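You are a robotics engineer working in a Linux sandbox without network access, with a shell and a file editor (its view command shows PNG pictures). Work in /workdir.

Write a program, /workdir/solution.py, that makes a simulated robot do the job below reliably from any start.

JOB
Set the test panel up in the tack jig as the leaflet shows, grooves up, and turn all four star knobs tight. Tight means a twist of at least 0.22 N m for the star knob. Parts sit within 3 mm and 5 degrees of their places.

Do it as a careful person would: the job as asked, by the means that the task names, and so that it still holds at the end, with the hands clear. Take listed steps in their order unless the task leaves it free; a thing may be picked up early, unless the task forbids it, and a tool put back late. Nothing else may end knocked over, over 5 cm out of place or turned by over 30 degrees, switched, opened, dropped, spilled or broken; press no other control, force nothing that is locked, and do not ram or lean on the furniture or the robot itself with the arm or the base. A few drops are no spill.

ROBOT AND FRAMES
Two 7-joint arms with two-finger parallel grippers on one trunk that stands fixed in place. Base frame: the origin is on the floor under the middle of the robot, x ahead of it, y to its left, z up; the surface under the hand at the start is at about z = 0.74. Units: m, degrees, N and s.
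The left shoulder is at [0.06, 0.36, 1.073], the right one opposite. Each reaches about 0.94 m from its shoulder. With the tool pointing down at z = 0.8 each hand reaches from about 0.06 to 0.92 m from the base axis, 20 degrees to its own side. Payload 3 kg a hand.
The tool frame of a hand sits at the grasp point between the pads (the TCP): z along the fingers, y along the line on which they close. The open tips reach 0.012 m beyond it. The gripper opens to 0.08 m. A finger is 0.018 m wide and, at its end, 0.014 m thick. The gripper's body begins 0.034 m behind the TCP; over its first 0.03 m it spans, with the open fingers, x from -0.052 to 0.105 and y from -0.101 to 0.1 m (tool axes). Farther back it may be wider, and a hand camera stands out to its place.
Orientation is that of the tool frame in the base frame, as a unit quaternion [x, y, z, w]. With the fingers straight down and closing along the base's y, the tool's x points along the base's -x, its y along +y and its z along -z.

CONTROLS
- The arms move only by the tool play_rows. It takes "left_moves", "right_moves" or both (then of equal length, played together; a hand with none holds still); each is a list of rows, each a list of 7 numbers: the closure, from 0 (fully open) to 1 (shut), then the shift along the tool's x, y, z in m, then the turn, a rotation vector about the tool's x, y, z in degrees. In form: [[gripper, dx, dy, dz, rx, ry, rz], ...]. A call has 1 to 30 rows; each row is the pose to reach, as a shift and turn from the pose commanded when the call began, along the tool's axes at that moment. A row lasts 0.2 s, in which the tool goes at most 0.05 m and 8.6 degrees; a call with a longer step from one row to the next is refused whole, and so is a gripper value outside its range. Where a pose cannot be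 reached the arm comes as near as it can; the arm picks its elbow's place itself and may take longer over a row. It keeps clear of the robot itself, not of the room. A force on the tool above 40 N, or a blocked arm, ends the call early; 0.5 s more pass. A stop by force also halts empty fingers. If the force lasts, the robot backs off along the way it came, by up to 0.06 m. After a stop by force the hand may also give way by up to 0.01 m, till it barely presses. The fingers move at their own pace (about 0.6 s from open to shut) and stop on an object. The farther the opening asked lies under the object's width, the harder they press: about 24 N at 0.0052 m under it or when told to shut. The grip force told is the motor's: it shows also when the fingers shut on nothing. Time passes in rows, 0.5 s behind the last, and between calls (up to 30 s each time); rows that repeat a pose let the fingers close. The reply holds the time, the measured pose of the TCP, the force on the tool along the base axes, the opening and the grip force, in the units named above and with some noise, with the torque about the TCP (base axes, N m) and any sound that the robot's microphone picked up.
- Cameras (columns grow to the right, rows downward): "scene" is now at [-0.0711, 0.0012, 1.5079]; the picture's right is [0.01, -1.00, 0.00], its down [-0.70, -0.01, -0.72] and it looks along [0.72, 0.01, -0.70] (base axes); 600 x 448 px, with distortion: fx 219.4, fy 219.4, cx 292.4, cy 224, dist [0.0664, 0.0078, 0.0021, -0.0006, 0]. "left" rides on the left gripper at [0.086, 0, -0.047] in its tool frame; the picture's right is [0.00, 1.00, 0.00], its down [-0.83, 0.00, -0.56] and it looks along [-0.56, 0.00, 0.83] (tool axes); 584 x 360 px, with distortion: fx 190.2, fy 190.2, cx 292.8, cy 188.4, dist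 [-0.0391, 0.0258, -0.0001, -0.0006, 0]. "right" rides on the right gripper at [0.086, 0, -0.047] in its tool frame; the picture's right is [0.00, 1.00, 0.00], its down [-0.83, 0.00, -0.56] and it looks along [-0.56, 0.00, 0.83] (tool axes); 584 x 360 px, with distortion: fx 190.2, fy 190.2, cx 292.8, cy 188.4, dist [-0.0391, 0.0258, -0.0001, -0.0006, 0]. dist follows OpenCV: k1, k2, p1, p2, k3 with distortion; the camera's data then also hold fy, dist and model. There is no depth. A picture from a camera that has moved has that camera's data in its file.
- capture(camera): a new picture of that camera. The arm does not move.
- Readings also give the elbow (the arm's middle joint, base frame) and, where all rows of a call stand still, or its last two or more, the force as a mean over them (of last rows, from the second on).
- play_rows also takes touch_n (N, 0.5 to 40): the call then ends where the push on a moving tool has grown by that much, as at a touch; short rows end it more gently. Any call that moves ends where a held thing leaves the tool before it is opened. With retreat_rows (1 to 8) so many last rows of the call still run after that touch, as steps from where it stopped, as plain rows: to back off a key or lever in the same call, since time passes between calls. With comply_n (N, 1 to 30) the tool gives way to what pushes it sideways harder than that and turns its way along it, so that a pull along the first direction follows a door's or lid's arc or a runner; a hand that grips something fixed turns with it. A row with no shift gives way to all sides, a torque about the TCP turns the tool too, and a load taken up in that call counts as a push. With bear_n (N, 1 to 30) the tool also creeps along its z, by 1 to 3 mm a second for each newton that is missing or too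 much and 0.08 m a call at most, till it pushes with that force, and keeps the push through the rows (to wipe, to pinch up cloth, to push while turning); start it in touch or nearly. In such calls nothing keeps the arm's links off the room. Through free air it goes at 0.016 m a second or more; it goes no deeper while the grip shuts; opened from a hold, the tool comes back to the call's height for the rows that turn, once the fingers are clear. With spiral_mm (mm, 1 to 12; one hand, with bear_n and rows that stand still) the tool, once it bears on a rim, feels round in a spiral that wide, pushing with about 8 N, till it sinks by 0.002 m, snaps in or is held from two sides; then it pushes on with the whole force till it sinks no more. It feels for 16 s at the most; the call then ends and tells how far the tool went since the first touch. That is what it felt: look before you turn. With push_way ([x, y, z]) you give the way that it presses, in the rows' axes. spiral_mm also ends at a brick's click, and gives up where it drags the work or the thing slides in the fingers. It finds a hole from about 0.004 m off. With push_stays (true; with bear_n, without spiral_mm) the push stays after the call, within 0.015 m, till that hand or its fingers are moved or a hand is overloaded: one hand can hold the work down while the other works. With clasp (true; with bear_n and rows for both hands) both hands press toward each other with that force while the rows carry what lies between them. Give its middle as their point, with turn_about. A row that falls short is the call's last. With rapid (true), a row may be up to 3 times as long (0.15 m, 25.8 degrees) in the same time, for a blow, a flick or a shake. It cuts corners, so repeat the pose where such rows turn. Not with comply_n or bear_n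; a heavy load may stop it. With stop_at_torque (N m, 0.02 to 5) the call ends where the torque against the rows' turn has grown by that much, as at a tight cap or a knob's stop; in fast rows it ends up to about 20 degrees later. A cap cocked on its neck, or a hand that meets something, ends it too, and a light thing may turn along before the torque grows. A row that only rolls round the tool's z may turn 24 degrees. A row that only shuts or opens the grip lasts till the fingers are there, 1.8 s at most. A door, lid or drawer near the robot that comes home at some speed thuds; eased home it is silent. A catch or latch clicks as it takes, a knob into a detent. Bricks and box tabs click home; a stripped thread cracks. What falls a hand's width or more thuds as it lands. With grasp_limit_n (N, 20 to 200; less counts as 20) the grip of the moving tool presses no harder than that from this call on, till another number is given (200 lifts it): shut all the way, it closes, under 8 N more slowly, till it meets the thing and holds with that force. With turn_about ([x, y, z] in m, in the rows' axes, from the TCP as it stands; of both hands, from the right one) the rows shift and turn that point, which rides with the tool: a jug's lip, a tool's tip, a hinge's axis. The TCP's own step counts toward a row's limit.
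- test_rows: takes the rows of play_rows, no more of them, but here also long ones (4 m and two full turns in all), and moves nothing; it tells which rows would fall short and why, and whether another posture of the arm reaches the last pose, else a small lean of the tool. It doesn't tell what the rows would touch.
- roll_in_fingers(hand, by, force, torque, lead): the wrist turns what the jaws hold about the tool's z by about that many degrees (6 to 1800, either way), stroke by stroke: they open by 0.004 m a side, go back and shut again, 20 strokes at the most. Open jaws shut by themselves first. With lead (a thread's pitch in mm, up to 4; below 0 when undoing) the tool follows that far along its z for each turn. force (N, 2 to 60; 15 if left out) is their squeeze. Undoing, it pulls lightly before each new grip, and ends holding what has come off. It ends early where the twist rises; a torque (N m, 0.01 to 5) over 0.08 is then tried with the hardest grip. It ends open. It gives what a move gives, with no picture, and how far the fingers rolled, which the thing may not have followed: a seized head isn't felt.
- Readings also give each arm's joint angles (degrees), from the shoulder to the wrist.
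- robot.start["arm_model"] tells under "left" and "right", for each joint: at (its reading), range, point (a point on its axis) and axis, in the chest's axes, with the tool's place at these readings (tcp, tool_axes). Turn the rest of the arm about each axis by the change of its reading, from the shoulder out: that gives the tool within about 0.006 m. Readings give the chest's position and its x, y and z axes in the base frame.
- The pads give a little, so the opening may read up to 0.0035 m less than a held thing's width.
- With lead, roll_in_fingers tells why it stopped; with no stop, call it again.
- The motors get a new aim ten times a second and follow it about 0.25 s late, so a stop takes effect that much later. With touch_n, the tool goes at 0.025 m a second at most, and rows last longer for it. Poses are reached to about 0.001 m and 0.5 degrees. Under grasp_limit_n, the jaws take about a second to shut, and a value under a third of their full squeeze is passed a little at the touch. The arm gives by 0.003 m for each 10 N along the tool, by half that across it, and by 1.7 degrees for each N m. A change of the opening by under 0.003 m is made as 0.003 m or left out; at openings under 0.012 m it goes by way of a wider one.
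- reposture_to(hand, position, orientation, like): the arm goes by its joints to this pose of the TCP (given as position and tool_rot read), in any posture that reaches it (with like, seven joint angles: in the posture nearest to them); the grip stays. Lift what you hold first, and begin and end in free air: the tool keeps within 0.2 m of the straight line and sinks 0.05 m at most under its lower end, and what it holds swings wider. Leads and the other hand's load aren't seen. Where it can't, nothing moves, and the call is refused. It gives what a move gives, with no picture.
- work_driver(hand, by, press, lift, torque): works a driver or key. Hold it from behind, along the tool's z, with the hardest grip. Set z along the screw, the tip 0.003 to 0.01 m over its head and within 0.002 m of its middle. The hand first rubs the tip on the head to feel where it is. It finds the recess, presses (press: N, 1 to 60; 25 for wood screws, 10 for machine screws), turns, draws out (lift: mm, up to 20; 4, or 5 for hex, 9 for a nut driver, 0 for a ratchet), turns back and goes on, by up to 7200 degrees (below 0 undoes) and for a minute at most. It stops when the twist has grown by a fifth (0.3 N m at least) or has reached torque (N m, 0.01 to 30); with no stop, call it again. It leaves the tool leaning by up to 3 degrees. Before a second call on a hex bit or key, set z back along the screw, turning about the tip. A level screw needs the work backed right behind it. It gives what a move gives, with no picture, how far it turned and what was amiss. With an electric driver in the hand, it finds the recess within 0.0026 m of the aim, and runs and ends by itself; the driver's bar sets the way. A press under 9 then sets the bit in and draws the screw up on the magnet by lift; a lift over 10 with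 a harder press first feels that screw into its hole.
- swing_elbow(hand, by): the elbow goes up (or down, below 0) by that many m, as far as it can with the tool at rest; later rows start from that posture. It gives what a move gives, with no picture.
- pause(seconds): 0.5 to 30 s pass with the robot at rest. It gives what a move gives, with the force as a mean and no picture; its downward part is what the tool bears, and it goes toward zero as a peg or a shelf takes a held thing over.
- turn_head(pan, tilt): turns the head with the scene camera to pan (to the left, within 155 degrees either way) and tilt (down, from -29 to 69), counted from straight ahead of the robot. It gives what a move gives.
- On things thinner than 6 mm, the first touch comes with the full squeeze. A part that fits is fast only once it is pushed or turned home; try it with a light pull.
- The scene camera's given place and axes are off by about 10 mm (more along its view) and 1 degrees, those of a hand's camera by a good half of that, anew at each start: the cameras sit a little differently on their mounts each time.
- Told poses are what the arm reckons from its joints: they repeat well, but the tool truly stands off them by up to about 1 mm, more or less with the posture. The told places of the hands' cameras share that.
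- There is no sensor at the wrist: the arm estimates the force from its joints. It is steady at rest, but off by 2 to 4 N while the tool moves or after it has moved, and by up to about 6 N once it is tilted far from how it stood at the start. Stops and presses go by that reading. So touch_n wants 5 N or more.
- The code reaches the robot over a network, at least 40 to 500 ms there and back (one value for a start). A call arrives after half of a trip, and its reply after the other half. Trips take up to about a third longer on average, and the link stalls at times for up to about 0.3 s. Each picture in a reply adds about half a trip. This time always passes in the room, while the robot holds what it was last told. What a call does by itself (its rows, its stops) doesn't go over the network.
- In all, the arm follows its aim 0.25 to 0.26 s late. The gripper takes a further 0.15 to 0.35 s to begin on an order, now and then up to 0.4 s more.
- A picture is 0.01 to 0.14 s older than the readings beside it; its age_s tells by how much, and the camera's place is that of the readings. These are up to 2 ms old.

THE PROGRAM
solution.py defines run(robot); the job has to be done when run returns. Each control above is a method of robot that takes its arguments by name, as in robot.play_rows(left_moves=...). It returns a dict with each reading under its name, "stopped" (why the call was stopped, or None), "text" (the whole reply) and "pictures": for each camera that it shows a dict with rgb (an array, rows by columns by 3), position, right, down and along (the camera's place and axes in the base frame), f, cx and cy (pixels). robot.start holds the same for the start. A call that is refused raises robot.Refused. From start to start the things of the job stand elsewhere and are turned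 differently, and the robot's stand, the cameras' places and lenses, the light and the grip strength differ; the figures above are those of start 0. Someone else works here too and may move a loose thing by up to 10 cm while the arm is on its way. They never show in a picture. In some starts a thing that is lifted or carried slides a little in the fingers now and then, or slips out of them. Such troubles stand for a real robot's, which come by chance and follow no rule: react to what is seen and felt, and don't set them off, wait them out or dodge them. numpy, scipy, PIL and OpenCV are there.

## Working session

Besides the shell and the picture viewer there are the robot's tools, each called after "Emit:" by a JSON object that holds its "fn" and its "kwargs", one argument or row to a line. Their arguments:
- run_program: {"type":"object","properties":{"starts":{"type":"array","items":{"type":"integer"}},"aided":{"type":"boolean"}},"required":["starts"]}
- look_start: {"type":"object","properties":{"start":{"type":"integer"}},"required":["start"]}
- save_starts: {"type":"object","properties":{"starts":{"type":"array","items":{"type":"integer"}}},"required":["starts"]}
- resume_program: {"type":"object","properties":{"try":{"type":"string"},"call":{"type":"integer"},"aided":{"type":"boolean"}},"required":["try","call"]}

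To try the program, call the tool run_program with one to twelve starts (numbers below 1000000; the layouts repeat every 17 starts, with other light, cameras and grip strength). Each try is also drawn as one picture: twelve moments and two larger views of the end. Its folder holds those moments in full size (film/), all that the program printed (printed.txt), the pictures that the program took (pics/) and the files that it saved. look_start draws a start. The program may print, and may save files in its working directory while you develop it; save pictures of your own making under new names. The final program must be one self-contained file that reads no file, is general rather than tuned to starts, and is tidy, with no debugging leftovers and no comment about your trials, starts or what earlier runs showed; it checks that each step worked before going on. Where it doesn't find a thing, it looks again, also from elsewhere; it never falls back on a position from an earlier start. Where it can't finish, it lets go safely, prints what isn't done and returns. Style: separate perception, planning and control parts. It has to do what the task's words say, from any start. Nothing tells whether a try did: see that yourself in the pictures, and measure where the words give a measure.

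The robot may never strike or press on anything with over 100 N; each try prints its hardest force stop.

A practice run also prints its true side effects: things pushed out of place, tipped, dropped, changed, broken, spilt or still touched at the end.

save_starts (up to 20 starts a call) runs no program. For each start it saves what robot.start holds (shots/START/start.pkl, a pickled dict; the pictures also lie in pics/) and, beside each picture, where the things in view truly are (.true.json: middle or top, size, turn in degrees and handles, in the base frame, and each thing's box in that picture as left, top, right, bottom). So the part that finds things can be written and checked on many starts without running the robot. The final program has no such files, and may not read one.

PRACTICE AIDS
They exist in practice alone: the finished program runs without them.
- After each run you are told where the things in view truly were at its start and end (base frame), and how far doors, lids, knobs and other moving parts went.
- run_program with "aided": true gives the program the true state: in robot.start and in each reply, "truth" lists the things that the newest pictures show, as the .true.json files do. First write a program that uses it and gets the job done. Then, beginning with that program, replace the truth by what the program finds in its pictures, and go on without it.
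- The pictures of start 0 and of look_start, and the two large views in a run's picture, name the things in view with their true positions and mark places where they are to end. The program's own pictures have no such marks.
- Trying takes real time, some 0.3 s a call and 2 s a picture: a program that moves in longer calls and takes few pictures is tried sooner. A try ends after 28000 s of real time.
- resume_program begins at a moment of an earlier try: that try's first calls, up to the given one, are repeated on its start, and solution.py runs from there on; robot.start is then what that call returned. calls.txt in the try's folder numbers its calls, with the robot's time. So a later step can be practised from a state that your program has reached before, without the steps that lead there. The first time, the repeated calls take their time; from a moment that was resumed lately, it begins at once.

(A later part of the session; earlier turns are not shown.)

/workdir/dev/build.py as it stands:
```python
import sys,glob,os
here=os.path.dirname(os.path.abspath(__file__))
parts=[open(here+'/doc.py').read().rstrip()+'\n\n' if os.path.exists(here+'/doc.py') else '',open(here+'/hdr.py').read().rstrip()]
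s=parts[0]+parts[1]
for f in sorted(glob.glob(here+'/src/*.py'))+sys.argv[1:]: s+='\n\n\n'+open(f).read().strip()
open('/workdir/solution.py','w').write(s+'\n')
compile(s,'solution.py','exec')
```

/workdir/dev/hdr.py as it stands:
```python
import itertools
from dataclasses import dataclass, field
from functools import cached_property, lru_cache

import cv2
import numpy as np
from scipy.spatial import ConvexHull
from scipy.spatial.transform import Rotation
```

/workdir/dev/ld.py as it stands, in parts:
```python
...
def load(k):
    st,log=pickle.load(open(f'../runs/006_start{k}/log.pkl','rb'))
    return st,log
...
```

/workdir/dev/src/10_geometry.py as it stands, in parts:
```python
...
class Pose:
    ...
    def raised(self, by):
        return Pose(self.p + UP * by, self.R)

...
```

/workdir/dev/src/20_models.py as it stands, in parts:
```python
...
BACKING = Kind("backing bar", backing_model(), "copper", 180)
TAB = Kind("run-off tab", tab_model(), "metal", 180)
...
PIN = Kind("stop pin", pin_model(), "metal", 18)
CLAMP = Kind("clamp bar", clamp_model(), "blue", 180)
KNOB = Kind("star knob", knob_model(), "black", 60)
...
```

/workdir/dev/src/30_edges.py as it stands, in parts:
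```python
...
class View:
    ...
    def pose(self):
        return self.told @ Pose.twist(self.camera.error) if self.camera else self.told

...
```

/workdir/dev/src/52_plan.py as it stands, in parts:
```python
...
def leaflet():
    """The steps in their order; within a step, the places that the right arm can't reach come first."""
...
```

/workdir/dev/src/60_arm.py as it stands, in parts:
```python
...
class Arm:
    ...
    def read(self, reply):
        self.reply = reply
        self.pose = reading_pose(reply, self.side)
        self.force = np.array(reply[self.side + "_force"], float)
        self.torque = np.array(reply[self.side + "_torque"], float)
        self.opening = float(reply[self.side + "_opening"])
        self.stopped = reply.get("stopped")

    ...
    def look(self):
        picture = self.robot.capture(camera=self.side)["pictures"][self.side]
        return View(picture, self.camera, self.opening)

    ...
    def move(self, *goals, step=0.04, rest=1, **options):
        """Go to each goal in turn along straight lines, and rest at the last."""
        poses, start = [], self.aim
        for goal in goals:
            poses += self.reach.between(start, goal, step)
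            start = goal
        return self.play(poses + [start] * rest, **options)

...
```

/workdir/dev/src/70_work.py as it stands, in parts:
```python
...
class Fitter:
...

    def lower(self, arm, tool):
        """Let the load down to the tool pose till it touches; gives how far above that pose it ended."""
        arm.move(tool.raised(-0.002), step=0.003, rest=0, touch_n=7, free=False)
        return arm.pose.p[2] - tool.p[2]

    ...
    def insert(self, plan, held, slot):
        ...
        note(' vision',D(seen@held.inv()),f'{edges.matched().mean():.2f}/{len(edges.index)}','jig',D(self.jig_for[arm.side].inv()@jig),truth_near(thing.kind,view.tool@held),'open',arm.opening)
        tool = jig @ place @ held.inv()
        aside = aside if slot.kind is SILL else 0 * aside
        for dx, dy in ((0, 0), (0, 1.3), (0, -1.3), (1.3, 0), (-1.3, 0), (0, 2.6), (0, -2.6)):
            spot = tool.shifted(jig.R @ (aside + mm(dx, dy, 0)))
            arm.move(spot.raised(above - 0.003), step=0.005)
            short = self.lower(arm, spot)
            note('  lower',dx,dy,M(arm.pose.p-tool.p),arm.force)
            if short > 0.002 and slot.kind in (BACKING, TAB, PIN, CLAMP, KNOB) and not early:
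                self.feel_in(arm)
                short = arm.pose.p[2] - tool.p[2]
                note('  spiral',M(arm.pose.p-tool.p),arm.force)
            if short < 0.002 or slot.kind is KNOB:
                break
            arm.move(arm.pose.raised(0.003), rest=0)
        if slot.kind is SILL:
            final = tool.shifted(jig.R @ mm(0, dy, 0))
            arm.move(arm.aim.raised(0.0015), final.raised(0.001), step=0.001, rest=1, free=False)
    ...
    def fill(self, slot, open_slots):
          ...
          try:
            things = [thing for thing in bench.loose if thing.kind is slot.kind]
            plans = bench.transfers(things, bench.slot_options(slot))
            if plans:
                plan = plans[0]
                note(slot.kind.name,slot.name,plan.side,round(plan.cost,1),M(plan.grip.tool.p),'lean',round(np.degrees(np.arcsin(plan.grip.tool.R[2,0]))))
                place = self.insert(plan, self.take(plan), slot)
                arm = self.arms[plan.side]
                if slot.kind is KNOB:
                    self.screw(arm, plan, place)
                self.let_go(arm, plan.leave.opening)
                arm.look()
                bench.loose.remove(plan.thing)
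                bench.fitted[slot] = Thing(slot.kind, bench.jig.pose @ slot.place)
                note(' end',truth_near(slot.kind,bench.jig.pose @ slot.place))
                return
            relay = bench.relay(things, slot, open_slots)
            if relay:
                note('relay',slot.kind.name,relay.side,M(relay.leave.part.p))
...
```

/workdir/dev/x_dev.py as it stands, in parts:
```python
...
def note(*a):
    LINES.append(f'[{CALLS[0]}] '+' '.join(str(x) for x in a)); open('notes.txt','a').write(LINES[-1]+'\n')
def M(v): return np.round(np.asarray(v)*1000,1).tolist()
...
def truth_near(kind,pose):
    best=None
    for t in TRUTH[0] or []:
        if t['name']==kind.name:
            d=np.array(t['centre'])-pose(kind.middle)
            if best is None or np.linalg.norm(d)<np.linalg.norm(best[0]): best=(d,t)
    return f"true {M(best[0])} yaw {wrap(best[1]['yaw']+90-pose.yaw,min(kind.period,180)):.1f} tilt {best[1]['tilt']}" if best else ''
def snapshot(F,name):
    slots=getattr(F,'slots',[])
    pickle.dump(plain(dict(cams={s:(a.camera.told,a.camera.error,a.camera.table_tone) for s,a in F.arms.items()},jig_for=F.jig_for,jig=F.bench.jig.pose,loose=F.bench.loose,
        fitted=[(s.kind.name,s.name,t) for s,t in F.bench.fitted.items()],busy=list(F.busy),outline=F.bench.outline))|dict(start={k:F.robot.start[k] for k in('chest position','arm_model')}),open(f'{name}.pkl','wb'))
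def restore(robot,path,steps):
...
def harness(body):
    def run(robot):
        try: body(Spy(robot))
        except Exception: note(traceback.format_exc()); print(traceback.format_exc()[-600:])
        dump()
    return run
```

```bash
cd /workdir/dev; cat src/30_edges.py; cat src/10_geometry.py
```

```text
# ======================================================================
# Perception: pictures and edge fitting
# ======================================================================

class HandCamera:
    """A hand's camera: where it is said to sit on the tool, and where it is found to sit."""

    def __init__(self, told):
        self.told = told
        self.error = np.zeros(6)
        self.table_tone = None

    @property
    def mount(self):
        return self.told @ Pose.twist(self.error)


def ramp(values, low, high):
    return np.clip((values - low) / (high - low), 0, 1)


def camera_pose(picture):
    u, _, vt = np.linalg.svd(np.array([picture["right"], picture["down"], picture["along"]], float).T)
    return Pose(picture["position"], u @ vt)


class View:
    """One picture with its camera; hand pictures also know the tool's pose and opening."""

    def __init__(self, picture, camera=None, opening=0.08):
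        self.lens = Lens(picture)
        self.told = camera_pose(picture)
        self.camera = camera
        self.opening = opening
        self.rgb = np.asarray(picture["rgb"])[..., :3]
        self.smooth = cv2.GaussianBlur(self.rgb.astype(np.float32), (0, 0), 0.6)
        self.tool = self.told @ camera.told.inv() if camera else None
        self.blockers = [(gripper_model(round(opening, 3), False), self.tool)] if camera else []

    @property
    def pose(self):
        return self.told @ Pose.twist(self.camera.error) if self.camera else self.told

    def project(self, points, pose=None):
        pose = pose or self.pose
        return self.lens.project((points - pose.p) @ pose.R)

    def ground(self, pixels, z):
        """The points at height z that these pixels show."""
        pose = self.pose
        ways = self.lens.rays(pixels) @ pose.R.T
        return pose.p + ways * ((z - pose.p[2]) / np.minimum(ways[:, 2:], -1e-3))

    def frames(self, points, margin=3):
        """Which points fall inside the picture."""
        pose = self.pose
        q = (points - pose.p) @ pose.R
        uv = self.lens.project(q)
        h, w = self.rgb.shape[:2]
        return ((q[..., 2] > 0.02) & (uv[..., 0] > margin) & (uv[..., 0] < w - 1 - margin)
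                & (uv[..., 1] > margin) & (uv[..., 1] < h - 1 - margin))

    def shows(self, points, others=(), grow=0.002):
        """Which points are in the picture and behind neither the gripper nor the other (model, pose) pairs."""
        seen = self.frames(points)
        eye = self.pose.p
        for (model, pose), margin in [(b, grow) for b in self.blockers] + [(o, 0.0) for o in others]:
            index = np.flatnonzero(seen)
            seen[index[model.hides(pose, eye, points[index], margin)]] = False
        return seen

    @cached_property
    def tone(self):
        """Per pixel: log(red / green), log(blue / green) and log(green)."""
        logs = np.log(cv2.GaussianBlur(self.rgb.astype(np.float32), (0, 0), 0.9) + 4)
        return np.dstack([logs[..., 0] - logs[..., 1], logs[..., 2] - logs[..., 1], logs[..., 1]])

    @cached_property
    def colours(self):
        """How much each pixel looks like each material, judged against the table top in the same picture."""
        table = self.camera.table_tone
        for _ in range(2):
            like = self.tone[(np.abs(self.tone - table) < (0.06, 0.08, 0.9)).all(-1)]
            if len(like) > 3000:
                table = np.median(like, axis=0)
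        red, blue, light = np.moveaxis(self.tone - table.astype(np.float32), -1, 0)
        neutral = ramp(blue, 0.10, 0.24) * ramp(blue, 0.58, 0.44)
        return {"metal": neutral * ramp(light, -1.4, -0.9),
                "black": np.maximum(neutral * ramp(light, 0.5, 0.0), ramp(light, -0.8, -1.1) * ramp(red, 0.2, 0.1)),
                "dark": neutral * ramp(light, -0.15, -0.40),
                "blue": ramp(blue, 0.40, 0.60),
                "copper": ramp(red, 0.07, 0.20),
                "yellow": ramp(blue, -0.25, -0.55) * ramp(red, 0.25, 0.12),
                "table": ramp(np.abs(blue), 0.20, 0.10) * ramp(np.abs(red), 0.14, 0.07) * ramp(light, -1.0, -0.7)}

    @cached_property
    def clear(self):
        """A mask of the pixels that the gripper leaves free."""
        h, w = self.rgb.shape[:2]
        pixels = np.stack(np.meshgrid(np.arange(0, w, 2), np.arange(0, h, 2)), -1)
        free = self.shows(self.pose(unit(self.lens.rays(pixels)) * 0.3), grow=0.001).reshape(pixels.shape[:2])
        return cv2.resize(cv2.erode(free.astype(np.float32), np.ones((3, 3)), borderValue=0), (w, h))

    def sample(self, pixels, image=None):
        image = self.smooth if image is None else image
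        shape = pixels.shape[:-1]
        flat = pixels.reshape(-1, 2).astype(np.float32)
        padded = np.zeros((-(-len(flat) // 256) * 256 + 256, 2), np.float32)
        padded[:len(flat)] = flat
        values = cv2.remap(image, padded.reshape(-1, 256, 2), None, cv2.INTER_LINEAR, borderMode=cv2.BORDER_REPLICATE)
        return values.reshape(-1, *image.shape[2:])[:len(flat)].reshape(*shape, *image.shape[2:])


class EdgeSet:
    """The visible edge points of a posed model in one view, and the picture edges found next to them."""

    STEP = 0.5

    def __init__(self, view, model, pose, others=(), choose=None, rim_only=False):
        self.view, self.model = view, model
        points = pose(model.points)
        to_eye = unit(view.pose.p - points)
        facing_upper = ((model.upper @ pose.R.T) * to_eye).sum(1)
        facing_lower = ((model.lower @ pose.R.T) * to_eye).sum(1)
        outline = facing_upper * facing_lower < 0
        usable = outline | (model.sharp & (np.maximum(facing_upper, facing_lower) > 0))
        if choose is not None:
            usable &= choose(model, facing_upper, facing_lower)
        index = np.flatnonzero(usable)
        index = index[view.shows(points[index], [(model, pose), *others])]
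        pixels = view.project(points[index])
        along = view.project(points[index] + 0.001 * model.tangents[index] @ pose.R.T) - pixels
        long_enough = np.linalg.norm(along, axis=1) > 0.15
        self.index, self.pixels, self.along = index[long_enough], pixels[long_enough], unit(along[long_enough])
        self.local = model.points[self.index]
        self.normal = self.along[:, ::-1] * (1, -1)
        front = np.where((facing_upper > 0)[:, None], model.upper, model.lower)[self.index]
        back = np.where((facing_upper > 0)[:, None], model.lower, model.upper)[self.index]
        outward = unit(back - front * (back * front).sum(1, keepdims=True)) @ pose.R.T
        away = view.project(points[self.index] + 0.001 * outward) - self.pixels
        self.normal *= np.where((away * self.normal).sum(1) < 0, -1, 1)[:, None]
        if rim_only and len(self.index):
            beside = view.pose(unit(view.lens.rays(self.pixels + 2 * self.normal)) * 2.0)
            rim = ~model.hides(pose, view.pose.p, beside) | (model.tags[self.index] == "hole")
            self.index, self.pixels, self.along, self.normal, self.local = (
                values[rim] for values in (self.index, self.pixels, self.along, self.normal, self.local))

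    def profiles(self, reach, image=None):
        """Picture values across each edge point, from inside the face outward."""
        offsets = np.arange(-reach - 1, reach + 1.01, self.STEP)
        spots = (self.pixels[:, None, None] + offsets[None, :, None, None] * self.normal[:, None, None]
                 + np.array([-1.0, 0.0, 1.0])[None, None, :, None] * self.along[:, None, None])
        return offsets, self.view.sample(spots, image).mean(2)

    def search(self, reach, polarity=None, floor=3.0):
        """Find the edge near each point. Polarity is +1 for a face brighter than its outside, -1 for darker."""
        offsets, values = self.profiles(reach)
        change = values[:, 2:] - values[:, :-2]
        grey = change.mean(2)
        strength = np.sqrt(grey ** 2 + 4 * ((change - grey[..., None]) ** 2).mean(2))
        if polarity is not None:
            sign = polarity[self.index][:, None]
            strength = np.where(sign == 0, strength, np.maximum(-sign * grey, 0))
        return self._take_peaks(offsets[1:-1], strength, reach, floor)

    def search_colour(self, reach, colour):
        """Find, near each point, where this colour ends."""
        offsets, values = self.profiles(reach + 1, self.view.colours[colour])
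        return self._take_peaks(offsets[3:-3], np.maximum(values[:, :-6] - values[:, 6:], 0), reach, 0.15)

    def _take_peaks(self, offsets, strength, reach, floor):
        inner = strength[:, 1:-1]
        peak = (inner >= strength[:, :-2]) & (inner > strength[:, 2:])
        merit = np.where(peak, np.sqrt(inner), 0) * np.exp(-0.5 * (offsets[1:-1] / (0.7 * reach)) ** 2)
        best = merit.argmax(1) + 1
        rows = np.arange(len(best))
        a, b, c = strength[rows, best - 1], strength[rows, best], strength[rows, best + 1]
        fraction = np.clip(0.5 * (a - c) / np.minimum(a - 2 * b + c, -1e-6), -0.5, 0.5)
        self.offset = offsets[best] + fraction * self.STEP
        self.found = self.pixels + self.offset[:, None] * self.normal
        self.weight = np.where(merit.max(1, initial=0) > 0, np.clip((b - floor) / (3 * floor), 0, 1), 0)
        return self

    def misfit(self, pose, camera=None):
        """Pixels from the model's edges at this pose to the edges that were found."""
        return ((self.view.project(pose(self.local), camera) - self.found) * self.normal).sum(1)

    def matched(self, within=1.0):
        return (np.abs(self.offset) < within) & (self.weight > 0.1)


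def robust_fit(misfit, weight, start, spread, scale, rounds=3):
    """Gauss-Newton with Cauchy weights; the parameters are drawn toward zero with the given spreads."""
    x = np.array(start, float)
    for _ in range(rounds):
        r = misfit(x)
        J = np.column_stack([(misfit(x + step) - r) / 1e-5 for step in np.eye(len(x)) * 1e-5])
        w = weight / (1 + (r / scale) ** 2) / max(scale, 1.0) ** 2
        prior = 1 / np.asarray(spread, float) ** 2
        information = J.T @ (J * w[:, None]) + np.diag(prior)
        x -= np.linalg.solve(information, J.T @ (w * r) + prior * x)
    return x, information
# ======================================================================
# Geometry: poses, cameras and solid models
# ======================================================================

UP = np.array([0.0, 0.0, 1.0])


def unit(v):
    v = np.asarray(v, float)
    return v / np.maximum(np.linalg.norm(v, axis=-1, keepdims=True), 1e-12)


def turn(axis, degrees):
    return Rotation.from_rotvec(unit(axis) * np.radians(degrees)).as_matrix()


def wrap(degrees, period=360.0):
    return (degrees + period / 2) % period - period / 2


class Pose:
    """A rigid placement: rotation matrix R and position p."""

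    def __init__(self, p=(0, 0, 0), R=None):
        self.p = np.array(p, float)
        self.R = np.eye(3) if R is None else np.array(R, float)

    @staticmethod
    def flat(x, y, z, yaw=0.0):
        return Pose((x, y, z), turn(UP, yaw))

    @staticmethod
    def twist(v):
        return Pose(v[:3], Rotation.from_rotvec(v[3:]).as_matrix())

    def __matmul__(self, other):
        return Pose(self.p + self.R @ other.p, self.R @ other.R)

    def __call__(self, points):
        return np.asarray(points, float) @ self.R.T + self.p

    def inv(self):
        return Pose(-self.R.T @ self.p, self.R.T)

    def shifted(self, by):
        return Pose(self.p + by, self.R)

    def raised(self, by):
        return Pose(self.p + UP * by, self.R)

    def turned(self, axis, degrees, about=None):
        about = self.p if about is None else np.asarray(about, float)
        R = turn(axis, degrees)
        return Pose(about + R @ (self.p - about), R @ self.R)

    def angle_to(self, other):
        return float(np.degrees(Rotation.from_matrix(self.R.T @ other.R).magnitude()))

    def toward(self, other, share):
        rotvec = Rotation.from_matrix(self.R.T @ other.R).as_rotvec() * share
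        return Pose(self.p + (other.p - self.p) * share, self.R @ Rotation.from_rotvec(rotvec).as_matrix())

    @property
    def yaw(self):
        return float(np.degrees(np.arctan2(self.R[1, 0] - self.R[0, 1], self.R[0, 0] + self.R[1, 1])))

    @property
    def tilt(self):
        return float(np.degrees(np.arccos(np.clip(self.R[2, 2], -1, 1))))


class Lens:
    """Pinhole projection with OpenCV's distortion, in the camera's own axes."""

    def __init__(self, picture):
        self.f = np.array([picture["f"], picture.get("fy", picture["f"])], float)
        self.c = np.array([picture["cx"], picture["cy"]], float)
        self.dist = np.array(picture.get("dist", np.zeros(5)), float)

    def project(self, q):
        depth = np.maximum(q[..., 2], 1e-3)
        x, y = np.clip(q[..., 0] / depth, -3, 3), np.clip(q[..., 1] / depth, -3, 3)
        k1, k2, p1, p2, k3 = self.dist
        r2 = x * x + y * y
        radial = 1 + r2 * (k1 + r2 * (k2 + r2 * k3))
        u = x * radial + 2 * p1 * x * y + p2 * (r2 + 2 * x * x)
        v = y * radial + p1 * (r2 + 2 * y * y) + 2 * p2 * x * y
        return np.stack([u, v], -1) * self.f + self.c

    def rays(self, pixels):
        K = np.array([[self.f[0], 0, self.c[0]], [0, self.f[1], self.c[1]], [0, 0, 1]])
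        stop = (cv2.TERM_CRITERIA_COUNT | cv2.TERM_CRITERIA_EPS, 30, 1e-6)
        xy = cv2.undistortPointsIter(np.asarray(pixels, float).reshape(-1, 1, 2), K, self.dist, None, None, stop)
        return np.column_stack([xy.reshape(-1, 2), np.ones(len(xy))])


class Convex:
    """A convex solid: its corners, face planes (n.x + d <= 0 inside) and edges."""

    def __init__(self, corners, tag=""):
        self.corners = np.array(corners, float)
        self.tag = tag
        hull = ConvexHull(self.corners)
        planes, face_of = [], []
        for plane in hull.equations:
            same = [i for i, known in enumerate(planes) if known[:3] @ plane[:3] > 1 - 1e-8]
            if not same:
                planes.append(plane)
            face_of.append(same[0] if same else len(planes) - 1)
        self.planes = np.array(planes)
        self.edges = []
        for a, (simplex, neighbours) in enumerate(zip(hull.simplices, hull.neighbors)):
            for k, b in enumerate(neighbours):
                if a < b and face_of[a] != face_of[b]:
                    self.edges.append((*np.delete(simplex, k), face_of[a], face_of[b]))
        self.centre = (self.corners.min(0) + self.corners.max(0)) / 2
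        self.extent = np.ptp(self.corners, axis=0) / 2
        self.radius = np.linalg.norm(self.corners - self.centre, axis=1).max()

    def distance(self, points):
        """Signed distance to the nearest face plane: below zero inside."""
        return (points @ self.planes[:, :3].T + self.planes[:, 3]).max(-1)

    def entry(self, eye, ways, grow=0.0):
        """Where the rays eye + t * way enter the solid; inf for those that miss it."""
        start = self.planes[:, :3] @ eye + self.planes[:, 3] - grow
        slope = ways @ self.planes[:, :3].T
        slope[np.abs(slope) < 1e-12] = 1e-12
        t = -start / slope
        first = np.where(slope < 0, t, -np.inf).max(1)
        last = np.where(slope > 0, t, np.inf).min(1)
        return np.where((first < last) & (last > 0), first, np.inf)


def box(x, y, z, tag=""):
    return Convex([(a, b, c) for a in x for b in y for c in z], tag)


def extrusion(profile, half_length, tag=""):
    """A convex x-z profile drawn out along y."""
    return Convex([(x, y, z) for x, z in profile for y in (-half_length, half_length)], tag)


def lathe(rings, at=(0, 0), sides=20, tag=""):
    """A convex body of revolution about a vertical axis, from (radius, z) rings."""
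    angles = np.arange(sides) * 2 * np.pi / sides
    return Convex([(at[0] + r * np.cos(a), at[1] + r * np.sin(a), z) for r, z in rings for a in angles], tag)


class Model:
    """A union of convex solids, with points sampled on the edges that a camera can see."""

    def __init__(self, solids, holes=(), spacing=0.003):
        self.solids = solids
        self.corners = np.vstack([s.corners for s in solids])
        self.radius = np.linalg.norm(self.corners, axis=1).max()
        rows = []
        for index, solid in enumerate(solids):
            for i, j, fa, fb in solid.edges:
                a, b = solid.corners[i], solid.corners[j]
                na, nb = solid.planes[fa, :3], solid.planes[fb, :3]
                if na[2] < nb[2]:
                    na, nb = nb, na
                count = max(1, int(np.linalg.norm(b - a) / spacing))
                for t in (np.arange(count) + 0.5) / count:
                    rows.append((*(a + (b - a) * t), *unit(b - a), *na, *nb, index))
        rows = np.array(rows)
        rows = rows[~self._at_joint(rows)]
        for x, y, z, radius, facing in holes:
            for a in np.arange(16) * np.pi / 8:
                out = np.array([np.cos(a), np.sin(a), 0])
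                rows = np.vstack([rows, (*((x, y, z) + radius * out), *np.cross(UP, out), *(UP * facing), *-out, -1)])
        self.points, self.tangents = rows[:, 0:3], rows[:, 3:6]
        self.upper, self.lower = rows[:, 6:9], rows[:, 9:12]
        self.tags = np.array([solids[int(i)].tag if i >= 0 else "hole" for i in rows[:, 12]])
        self.sharp = (self.upper * self.lower).sum(1) < np.cos(np.radians(32))

    def _at_joint(self, rows):
        """Edge points where one solid merely meets another."""
        points, na, nb = rows[:, 0:3], rows[:, 6:9], rows[:, 9:12]
        joint = np.zeros(len(rows), bool)
        for index, solid in enumerate(self.solids):
            for out, along in ((na, nb), (nb, na)):
                inward = unit(along - out * (along * out).sum(1, keepdims=True))
                joint |= (solid.distance(points + 1e-4 * (out - inward)) < 0) & (rows[:, 12] != index)
        return joint

    @cached_property
    def skin(self):
        """Points and outward normals spread over the outer faces."""
        rows = []
        for solid in self.solids:
            for plane in solid.planes:
                normal = plane[:3]
                a = unit(np.cross(normal, UP if abs(normal[2]) < 0.9 else (0, 1, 0)))
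                axes = np.array([a, np.cross(normal, a)])
                flat = solid.corners[np.abs(solid.corners @ normal + plane[3]) < 1e-7] @ axes.T
                low, size = flat.min(0), np.ptp(flat, axis=0)
                steps = [low[k] + size[k] * (np.arange(n) + 0.5) / n for k, n in enumerate(np.ceil(size / 0.004))]
                points = np.stack(np.meshgrid(*steps), -1).reshape(-1, 2) @ axes - normal * plane[3]
                points = points[(solid.distance(points) < 1e-7) & (self.distance(points + 1e-4 * normal) > 0)]
                rows.append(np.hstack([points, np.tile(normal, (len(points), 1))]))
        rows = np.vstack(rows)
        return rows[:, :3], rows[:, 3:]

    @cached_property
    def cloud(self):
        return np.vstack([self.skin[0], self.corners, self.points[self.sharp]])

    def distance(self, points):
        return np.min([s.distance(points) for s in self.solids], axis=0)

    def hides(self, pose, eye, points, grow=0.0, slack=0.0006):
        """Which of the points lie behind this model, seen from the eye."""
        back = pose.inv()
        eye = back(eye)
        ways = back(points) - eye
        lengths = np.linalg.norm(ways, axis=1)
        ways = ways / lengths[:, None]
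        hidden = np.zeros(len(points), bool)
        in_line = eye @ eye - (ways @ eye) ** 2 < (self.radius + 2 * abs(grow)) ** 2
        for solid in self.solids if in_line.any() else ():
            offset = solid.centre - eye
            near = np.flatnonzero(offset @ offset - (ways @ offset) ** 2 < (solid.radius + 2 * abs(grow)) ** 2)
            if len(near):
                hidden[near] |= solid.entry(eye, ways[near], grow) < lengths[near] - slack
        return hidden
```

```bash
cd /workdir; cat dev/rl.py dev/lib.py; ls runs; cat runs/010*/notes.txt | tail -40
```

```text
from lib import *
KINDS={k.name:k for k in (BACKING,TAB,MIDDLE,SILL,PIN,CLAMP,KNOB,RACK,JIG)}
class Run:
    def __init__(s,name):
        s.dir=glob.glob(f'/workdir/runs/{name}*')[0]; s.log,s.raw=pickle.load(open(s.dir+'/log.pkl','rb')); s.cams={}; s.v={}
    def view(s,i):
        if i not in s.v:
            p,c,o,n=s.raw[i]; cam=None
            if c:
                key=tuple(c[1])
                if key not in s.cams: s.cams[key]=HandCamera(Pose(c[0][1],c[0][2])); s.cams[key].error=c[1]; s.cams[key].table_tone=c[2]
                cam=s.cams[key]
            s.v[i]=View(p,cam,o); s.v[i].call=n
        return s.v[i]
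    def at(s,call): return s.view([i for i,r in enumerate(s.raw) if r[3]<=call][-1])
    def rich(s,x):
        if isinstance(x,tuple):
            if x[0]=='Pose': return Pose(x[1],x[2])
            if x[0]=='Kind': return KINDS[x[1]]
            if x[0]=='Model': return KINDS[x[1]].model
            if x[0]=='Thing': return Thing(KINDS[x[1]],s.rich(x[2]),x[3])
            if x[0]=='View': return s.view(x[1])
        if isinstance(x,list): return [s.rich(y) for y in x]
        if isinstance(x,dict): return {k:s.rich(v) for k,v in x.items()}
        return x
    def calls(s,name): return [(n,s.rich(a),s.rich(k),s.rich(r),t) for f,n,a,k,r,t in s.log if f==name]
def M(v): return np.round(np.asarray(v)*1000,1).tolist()
def D(pose): return f"{M(pose.p)} {np.round(Rotation.from_matrix(pose.R).as_rotvec(degrees=True),1).tolist()}"
def around(view,pts,m=25):
    u=view.project(pts); h,w=view.rgb.shape[:2]
    return (*np.clip(u.min(0)-m,0,(w,h)),*np.clip(u.max(0)+m,0,(w,h)))
import glob,pickle,json,os
_here=os.path.dirname(os.path.abspath(__file__))
exec(open(_here+'/hdr.py').read())
for _f in sorted(glob.glob(_here+'/src/*.py')): exec(compile(open(_f).read(),_f,'exec'))
TOLD=Pose((0.0857,0,-0.0471),np.array([[0,-0.8264,-0.5631],[1,0,0],[0,-0.5631,0.8264]]))
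_u,_s,_v=np.linalg.svd(TOLD.R);TOLD.R=_u@_v
def draw(view,sets=(),scale=3,crop=None,gain=1.3,flip=True,pts=()):
    im=cv2.resize(np.clip(view.rgb*gain,0,255).astype(np.uint8),None,fx=scale,fy=scale,interpolation=cv2.INTER_CUBIC)
    f=lambda p:tuple(np.round((p+0.5)*scale-0.5).astype(int))
    for e in sets:
        for k,p in enumerate(e.pixels):
            ok=hasattr(e,'offset') and e.weight[k]>0.1 and abs(e.offset[k])<1
            cv2.circle(im,f(p),1,(0,255,0) if ok else (255,0,0),-1)
    for p in pts: cv2.circle(im,f(p),1,(0,255,255),-1)
    if crop is not None:
        x0,y0,x1,y1=[int(c*scale) for c in crop]; im=im[max(y0,0):y1,max(x0,0):x1]
    return np.ascontiguousarray(im[::-1,::-1] if flip else im)
def save(ims,cols=2,name='m'):
    h=max(i.shape[0] for i in ims);w=max(i.shape[1] for i in ims)
    ims=[cv2.copyMakeBorder(i,0,h-i.shape[0],0,w-i.shape[1],0) for i in ims]
    while len(ims)%cols: ims.append(0*ims[0])
    cv2.imwrite(f'/workdir/v/{name}.png',np.vstack([np.hstack(ims[i:i+cols]) for i in range(0,len(ims),cols)])[:,:,::-1])
def overlay(view,things,scale=2,flip=True,crop=None,label=True):
    im=cv2.resize(view.rgb,None,fx=scale,fy=scale,interpolation=cv2.INTER_CUBIC)
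    txt=[]
    for t in things:
        e=EdgeSet(view,t.kind.model,t.pose)
        for p in e.pixels: cv2.circle(im,tuple(np.round((p+.5)*scale-.5).astype(int)),0 if scale<3 else 1,(0,255,0),-1)
        if len(e.pixels) and label: txt.append((e.pixels.mean(0)*scale,f'{t.kind.name[:4]}{t.score:.2f}'))
    if flip: im=np.ascontiguousarray(im[::-1,::-1])
    for p,s in txt:
        if flip: p=np.array(im.shape[1::-1])-p
        cv2.putText(im,s,tuple(p.astype(int)),0,0.45,(255,255,0),1)
    if crop is not None: im=im[int(crop[1]*scale):int(crop[3]*scale),int(crop[0]*scale):int(crop[2]*scale)]
    return im
002_start0
003_start0
004_start0
005_start0
006_start1
006_start13
006_start2
006_start6
006_start7
006_start9
007_start0
008_start0
009_start0
010_start0
[35]  sight 0.52 [0.1, -0.1, 0.0] [0.0, 0.0, 0.0] true [-0.7, 0.6, 0.4] yaw 1.2 tilt 0
[43]  vision [-1.1, 0.0, 0.1] [0.0, -0.8, 0.0] 0.63/54 jig [-0.0, 0.8, 0.1] [0.0, 0.0, 0.2] true [-0.9, 0.4, -0.1] yaw 1.1 tilt 0 open 0.0211
[45]   lower 0 0 [-0.1, -0.1, -1.9] [1.4 0.  2.8]
[48]  end true [0.1, 0.6, -1.6] yaw 1.1 tilt 0
[48] stop pin near right right 1.5 [0.5, 0.0, 48.1] lean 8
[50]  sight 0.63 [0.1, 0.8, -0.0] [0.0, 0.0, -0.0] true [-0.1, 0.6, 0.4] yaw 3.7 tilt 0
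[58]  vision [-1.3, 0.0, -0.1] [-0.0, 0.7, -0.0] 0.75/24 jig [0.2, -0.4, 0.0] [0.0, 0.0, -0.1] true [-0.6, 0.4, 0.4] yaw 3.3 tilt 0 open 0.0213
[60]   lower 0 0 [-0.2, 0.2, -1.7] [-0.2 -0.7  4.8]
[63]  end true [0.1, 0.3, -1.6] yaw 3.1 tilt 0
[63] snapshot 5
[63] relay clamp bar right [570.5, 49.8, 740.1]
[65]  sight 0.96 [-0.8, 1.1, -0.0] [0.0, 0.0, -0.1] true [-0.4, -0.4, -0.1] yaw 0.1 tilt 0
[73] clamp bar far left 1.4 [0.0, -8.3, 16.5] lean 22
[76]  sight 0.97 [-0.3, 1.5, 0.0] [0.0, 0.0, 0.0] true [-0.9, 0.9, -0.1] yaw 0.1 tilt 0
[83]  vision [0.5, -0.3, -0.1] [0.1, 0.2, -0.2] 1.00/93 jig [-0.3, 0.4, -0.1] [0.0, 0.0, 0.0] true [0.5, -0.5, 0.5] yaw 0.6 tilt 0 open 0.0218
[85]   lower 0 0 [0.3, -0.1, 11.2] [-0.3 -0.5 -1.8]
[88]   lower 0 1.3 [-0.7, 1.3, 4.0] [ 0.6 -0.3 -5.9]
[91]   lower 0 -1.3 [0.1, -1.2, 22.4] [-0.7 -1.6 -2.5]
[94]   lower 1.3 0 [1.7, 0.1, 22.4] [-0.3 -0.2 -2.9]
[97]   lower -1.3 0 [-1.8, -0.2, 15.1] [ 0.2 -0.7 -4.4]
[100]   lower 0 2.6 [0.9, 2.2, 11.3] [ 0.  -4.7 -1.4]
[103]   lower 0 -2.6 [-0.3, -2.2, 22.6] [ 0.3 -0.5 -3.5]
[107]  end true [-1.0, -2.4, 22.9] yaw 0.1 tilt 0
[107] drag clamp bar [927.7, -270.0, 740.1] [[5.9, -59.7, 0.0], [-89.6, -69.2, 0.0]] lean 35
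[111]  sight 0.55 [-0.8, 1.7, -0.0] [0.0, 0.0, -0.0] true [0.2, 0.4, -0.1] yaw 0.3 tilt 0
[115] clamp bar near right 0.6 [0.0, 1.7, 16.5] lean 22
[117]  sight 0.96 [6.8, 8.0, -0.0] [0.0, 0.0, -2.1] true [-0.3, 0.4, -0.1] yaw 0.4 tilt 0
[117] setback the clamp bar isn't where it was
[117] clamp bar near right 1.0 [0.0, 0.8, 15.4] lean 10
[119]  sight 0.96 [-0.2, -0.0, -0.0] [0.0, 0.0, -0.1] true [-0.1, 0.4, -0.1] yaw 0.5 tilt 0
[125]  vision [-0.7, 0.1, 0.1] [-0.1, -0.2, 0.3] 0.98/102 jig [0.1, 0.1, -0.0] [0.0, 0.0, -0.1] true [0.1, 0.8, 0.0] yaw 0.5 tilt 0 open 0.0218
[127]   lower 0 0 [0.8, -0.3, 18.6] [ 2.  -1.3  0.6]
[130]   lower 0 1.3 [-0.3, 0.5, 15.2] [-1.5 -1.1 -2.1]
[133]   lower 0 -1.3 [0.0, -0.6, 8.9] [ 1.3 -0.2 -3. ]
[136]   lower 1.3 0 [1.3, -0.3, 18.3] [ 2.   0.6 -0.5]
[139]   lower -1.3 0 [-1.7, 0.8, 12.8] [ 1.  -0.8  2.1]
[142]   lower 0 2.6 [1.1, 0.5, 22.8] [ 1.4 -3.9 -3. ]
[145]   lower 0 -2.6 [-0.4, -1.4, 12.8] [0.6 1.1 0.9]
[149]  end true [-0.0, 1.4, -0.1] yaw 0.1 tilt 0
[149] snapshot 6
```

```bash
cd /workdir/runs/010_start0; ls; head -3 calls.txt; sed -n '236,246p' calls.txt | cut -c1-150; grep -n "^\[6[0-4]\]" trace.txt | cut -c1-200; grep "^\[8[3-9]\]" trace.txt; python3 -c "
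import pickle
l,_=pickle.load(open('log.pkl','rb'))
for t in l[-1][-1]: print(t)
" | head -30
```

```text
calls.txt
film
film.png
log.pkl
notes.txt
pics
printed.txt
s4.pkl
s5.pkl
s6.pkl
solution.py
trace.txt
1 2.0 s play_rows
2 2.1 s capture
3 4.3 s play_rows
236 499.1 s capture
237 500.8 s play_rows
238 503.1 s play_rows
239 504.5 s play_rows
240 506.5 s play_rows
241 506.6 s capture
242 512.6 s play_rows
243 512.6 s capture
244 514.2 s play_rows
245 516.8 s play_rows
246 518.2 s play_rows
49:[60] t=503.1 play_rows right n=9 {'touch_n': 7} p=[670.4, 0.2, 789.3] F=[-0.2, -0.7, 4.8] T=[0.07, 0.03, 0.11] open=0.0213 grip=24.2 j4=91.3 j7=-126.8 stop=None []
50:[61] t=504.5 play_rows right n=2 {} p=[670.1, 0.3, 788.5] F=[-0.4, -1.2, 2.8] T=[0.14, 0.04, 0.07] open=0.0273 grip=0.0 j4=91.0 j7=-126.6 stop=None []
51:[62] t=506.5 play_rows right n=7 {} p=[670.4, 0.0, 848.1] F=[3.1, 0.4, 0.7] T=[-0.09, 0.35, -0.16] open=0.0273 grip=0.0 j4=93.2 j7=-128.4 stop=None []
52:[64] t=512.6 play_rows right n=21 {} p=[820.5, -270.0, 841.4] F=[-0.4, 0.3, 2.7] T=[0.06, -0.08, -0.02] open=0.0384 grip=0.1 j4=61.9 j7=-70.5 stop=None []
[84] t=560.4 play_rows left n=2 {} p=[816.7, 41.7, 856.2] F=[1.1, -0.8, -4.1] T=[0.04, 0.08, -0.12] open=0.0218 grip=23.9 j4=48.1 j7=100.6 stop=None []
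[85] t=562.8 play_rows left n=12 {'touch_n': 7} p=[816.9, 41.8, 842.3] F=[-0.3, -0.5, -1.8] T=[-0.01, -0.04, -0.23] open=0.0218 grip=24.7 j4=47.3 j7=100.2 stop=stopped in row 9 (left hand): the force on the tool changed by as much as was asked; the commanded pose now lies on the row's line, as far along as the tool got []
[86] t=563.6 play_rows left n=1 {} p=[816.9, 41.8, 845.0] F=[0.2, -0.9, -5.6] T=[0.11, 0.04, -0.31] open=0.0218 grip=24.3 j4=47.5 j7=100.3 stop=None []
[87] t=565.4 play_rows left n=6 {} p=[816.1, 43.6, 856.1] F=[0.1, -0.8, -6.1] T=[-0.08, 0.18, -0.13] open=0.0218 grip=24.4 j4=49.1 j7=100.3 stop=None []
[88] t=568.1 play_rows left n=12 {'touch_n': 7} p=[815.9, 43.2, 835.1] F=[0.6, -0.3, -5.9] T=[-0.1, 0.08, -0.2] open=0.0218 grip=24.5 j4=46.6 j7=100.1 stop=stopped in row 11 (left hand): the force on the tool changed by as much as was asked; the commanded pose now lies on the row's line, as far along as the tool got []
[89] t=568.9 play_rows left n=1 {} p=[815.9, 43.1, 839.1] F=[-1.0, -1.7, -5.6] T=[0.05, -0.07, -0.12] open=0.0218 grip=23.9 j4=46.8 j7=100.3 stop=None []
{'name': 'stop pin', 'centre': [0.839, 0.1, 0.768], 'size': [0.022, 0.022, 0.051], 'yaw': -48.0, 'tilt': 0, 'foot_top_z': [0.742, 0.793]}
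{'name': 'stop pin', 'centre': [0.671, 0.0, 0.768], 'size': [0.022, 0.022, 0.051], 'yaw': 39.0, 'tilt': 0, 'foot_top_z': [0.742, 0.793]}
{'name': 'stop pin', 'centre': [0.84, 0.0, 0.768], 'size': [0.022, 0.022, 0.051], 'yaw': 37.0, 'tilt': 0, 'foot_top_z': [0.742, 0.793]}
{'name': 'stop pin', 'centre': [0.671, 0.1, 0.768], 'size': [0.022, 0.022, 0.051], 'yaw': 48.0, 'tilt': 0, 'foot_top_z': [0.742, 0.793]}
{'name': 'backing bar', 'centre': [0.782, 0.05, 0.767], 'size': [0.15, 0.018, 0.015], 'yaw': 90.0, 'tilt': 0, 'foot_top_z': [0.76, 0.775]}
{'name': 'sill plank', 'centre': [0.803, 0.05, 0.794], 'size': [0.16, 0.05, 0.038], 'yaw': -90.0, 'tilt': 0, 'foot_top_z': [0.775, 0.813]}
{'name': 'clamp bar', 'centre': [0.816, 0.047, 0.842], 'size': [0.23, 0.022, 0.012], 'yaw': 90.0, 'tilt': 0, 'foot_top_z': [0.836, 0.848]}
{'name': 'backing bar', 'centre': [0.728, 0.05, 0.767], 'size': [0.15, 0.018, 0.015], 'yaw': -90.0, 'tilt': 0, 'foot_top_z': [0.76, 0.775]}
{'name': 'sill plank', 'centre': [0.708, 0.049, 0.794], 'size': [0.16, 0.05, 0.038], 'yaw': 90.0, 'tilt': 0, 'foot_top_z': [0.775, 0.813]}
{'name': 'clamp bar', 'centre': [0.696, 0.051, 0.847], 'size': [0.23, 0.022, 0.012], 'yaw': -90.0, 'tilt': 0, 'foot_top_z': [0.84, 0.854]}
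{'name': 'middle plank', 'centre': [0.755, 0.05, 0.786], 'size': [0.16, 0.054, 0.022], 'yaw': -90.0, 'tilt': 0, 'foot_top_z': [0.775, 0.797]}
{'name': 'run-off tab', 'centre': [0.777, 0.146, 0.778], 'size': [0.03, 0.026, 0.037], 'yaw': -90.0, 'tilt': 0, 'foot_top_z': [0.76, 0.797]}
{'name': 'run-off tab', 'centre': [0.733, 0.146, 0.778], 'size': [0.03, 0.026, 0.037], 'yaw': -90.0, 'tilt': 0, 'foot_top_z': [0.76, 0.797]}
{'name': 'run-off tab', 'centre': [0.777, -0.046, 0.778], 'size': [0.03, 0.026, 0.037], 'yaw': 90.0, 'tilt': 0, 'foot_top_z': [0.76, 0.797]}
{'name': 'run-off tab', 'centre': [0.733, -0.046, 0.778], 'size': [0.03, 0.026, 0.037], 'yaw': -90.0, 'tilt': 0, 'foot_top_z': [0.76, 0.797]}
{'name': 'star knob', 'centre': [0.642, -0.153, 0.753], 'size': [0.04, 0.035, 0.026], 'yaw': -8.0, 'tilt': 0, 'foot_top_z': [0.74, 0.766]}
```

```bash
cd /workdir/dev; python - <<'E'
import re
s=open('src/70_work.py').read()
s=s.replace('''    def lower(self, arm, tool):
        """Let the load down to the tool pose till it touches; gives how far above that pose it ended."""
        arm.move(tool.raised(-0.002), step=0.003, rest=0, touch_n=7, free=False)
''','''    def lower(self, arm, tool, force=7):
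        """Let the load down to the tool pose till it touches; gives how far above that pose it ended."""
        arm.move(tool.raised(-0.002), step=0.003, rest=0, touch_n=force, free=False)
''')
s=s.replace('''            if short > 0.002 and slot.kind in (BACKING, TAB, PIN, CLAMP, KNOB) and not early:
''','''            if 0.002 < short < slot.entry - early - 0.003:
                short = self.lower(arm, spot, 15)
                note('  firm',M(arm.pose.p-tool.p),arm.force)
            if short > 0.002 and slot.kind in (BACKING, TAB, PIN, CLAMP) and early < 0.001:
''')
s=s.replace('''                if slot.kind is KNOB:
                    self.screw(arm, plan, place)
''','''                if slot.kind is KNOB:
                    snapshot(self,'k'); note('snapshot k'); self.screw(arm, plan, place)
''')
open('src/70_work.py','w').write(s)
E
cat > x_exp.py <<'E'
def screw(self, arm, plan, place):
    r=self.robot
    for k in range(2):
        rep=r.roll_in_fingers(hand=arm.side,by=720,force=15,torque=0.3,lead=1.25)
        arm.read(rep); arm.aim=arm.pose
        note(rep['text'][:900]); arm.look(); note(truth_near(KNOB,place),[t for t in TRUTH[0] if t['name']=='star knob'])
    raise Exception('stop')
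Fitter.screw=screw
def main(robot):
    steps=leaflet(); F=restore(robot,'/workdir/runs/010_start0/s5.pkl',steps); B=F.bench
    for i,step in list(enumerate(steps))[5:6]:
        for slot in step:
            F.fill(slot,[s for s in step if s not in B.fitted and s is not slot])
    snapshot(F,'s6'); note('snapshot 6')
    F.fill(steps[6][1],[])
run=harness(main)
E
python build.py x_dev.py x_exp.py
```

```text
(no output)
```

Emit:
{"fn": "resume_program", "kwargs": {
  "try": "010_start0",
  "call": 240,
  "aided": true
}}

```text
start 0: the program ran to its end; ended at 797 s after 82 calls; force stops 0; side effects: none; picture: runs/011_start0/film.png
truly, at the start (base frame, m): stop pin middle [0.743, -0.17, 0.77], turned -82.0 degrees; stop pin middle [0.75, -0.221, 0.77], turned -82.0 degrees; stop pin middle [0.758, -0.273, 0.77], turned -82.0 degrees; stop pin middle [0.765, -0.324, 0.77], turned -82.0 degrees; backing bar middle [0.571, 0.332, 0.747], turned -81.0 degrees; sill plank middle [0.893, 0.319, 0.759], turned -104.0 degrees; clamp bar middle [0.82, -0.27, 0.746], turned -93.0 degrees; backing bar middle [0.618, 0.307, 0.747], turned -91.0 degrees; sill plank middle [0.677, 0.298, 0.759], turned 96.0 degrees; clamp bar middle [0.927, -0.268, 0.746], turned -84.0 degrees; middle plank middle [0.797, 0.366, 0.751], turned -94.0 degrees; run-off tab middle [0.591, -0.084, 0.758], turned -72.0 degrees; run-off tab middle [0.563, -0.179, 0.758], turned -92.0 degrees; run-off tab middle [0.587, -0.27, 0.758], turned -86.0 degrees; run-off tab middle [0.621, -0.331, 0.758], turned -94.0 degrees; star knob middle [0.642, -0.153, 0.753], turned -8.0 degrees
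truly, at the end (base frame, m): stop pin middle [0.671, 0.0, 0.768], turned 39.0 degrees; stop pin middle [0.671, 0.1, 0.768], turned 48.0 degrees; sill plank middle [0.803, 0.05, 0.794], turned -90.0 degrees; clamp bar middle [0.817, 0.051, 0.819], turned 90.0 degrees; sill plank middle [0.708, 0.049, 0.794], turned 90.0 degrees; clamp bar middle [0.694, 0.049, 0.819], turned 90.0 degrees; middle plank middle [0.755, 0.05, 0.786], turned -90.0 degrees; run-off tab middle [0.777, 0.146, 0.778], turned -90.0 degrees; run-off tab middle [0.733, 0.146, 0.778], turned -90.0 degrees; run-off tab middle [0.777, -0.046, 0.778], turned 90.0 degrees; run-off tab middle [0.733, -0.046, 0.778], turned -90.0 degrees; star knob middle [0.693, 0.15, 0.84], turned -1.0 degrees; star knob middle [0.675, -0.208, 0.753], turned -1.0 degrees; star knob middle [0.645, -0.268, 0.753], turned 2.0 degrees; star knob middle [0.747, -0.414, 0.753], turned -30.0 degrees; leaflet middle [1.079, 0.06, 0.873], turned -92.0 degrees
Traceback (most recent call last):
  File "solution.py", line 1560, in run
    try: body(Spy(robot))
         ~~~~^^^^^^^^^^^^
  File "solution.py", line 1580, in main
    F.fill(steps[6][1],[])
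    ~~~~~~^^^^^^^^^^^^^^^^
  File "solution.py", line 1458, in fill
    snapshot(self,'k'); note('snapshot k'); self.screw(arm, plan, place)
                                            ~~~~~~~~~~^^^^^^^^^^^^^^^^^^
  File "solution.py", line 1572, in screw
    raise Exception('stop')
Exception: stop
```

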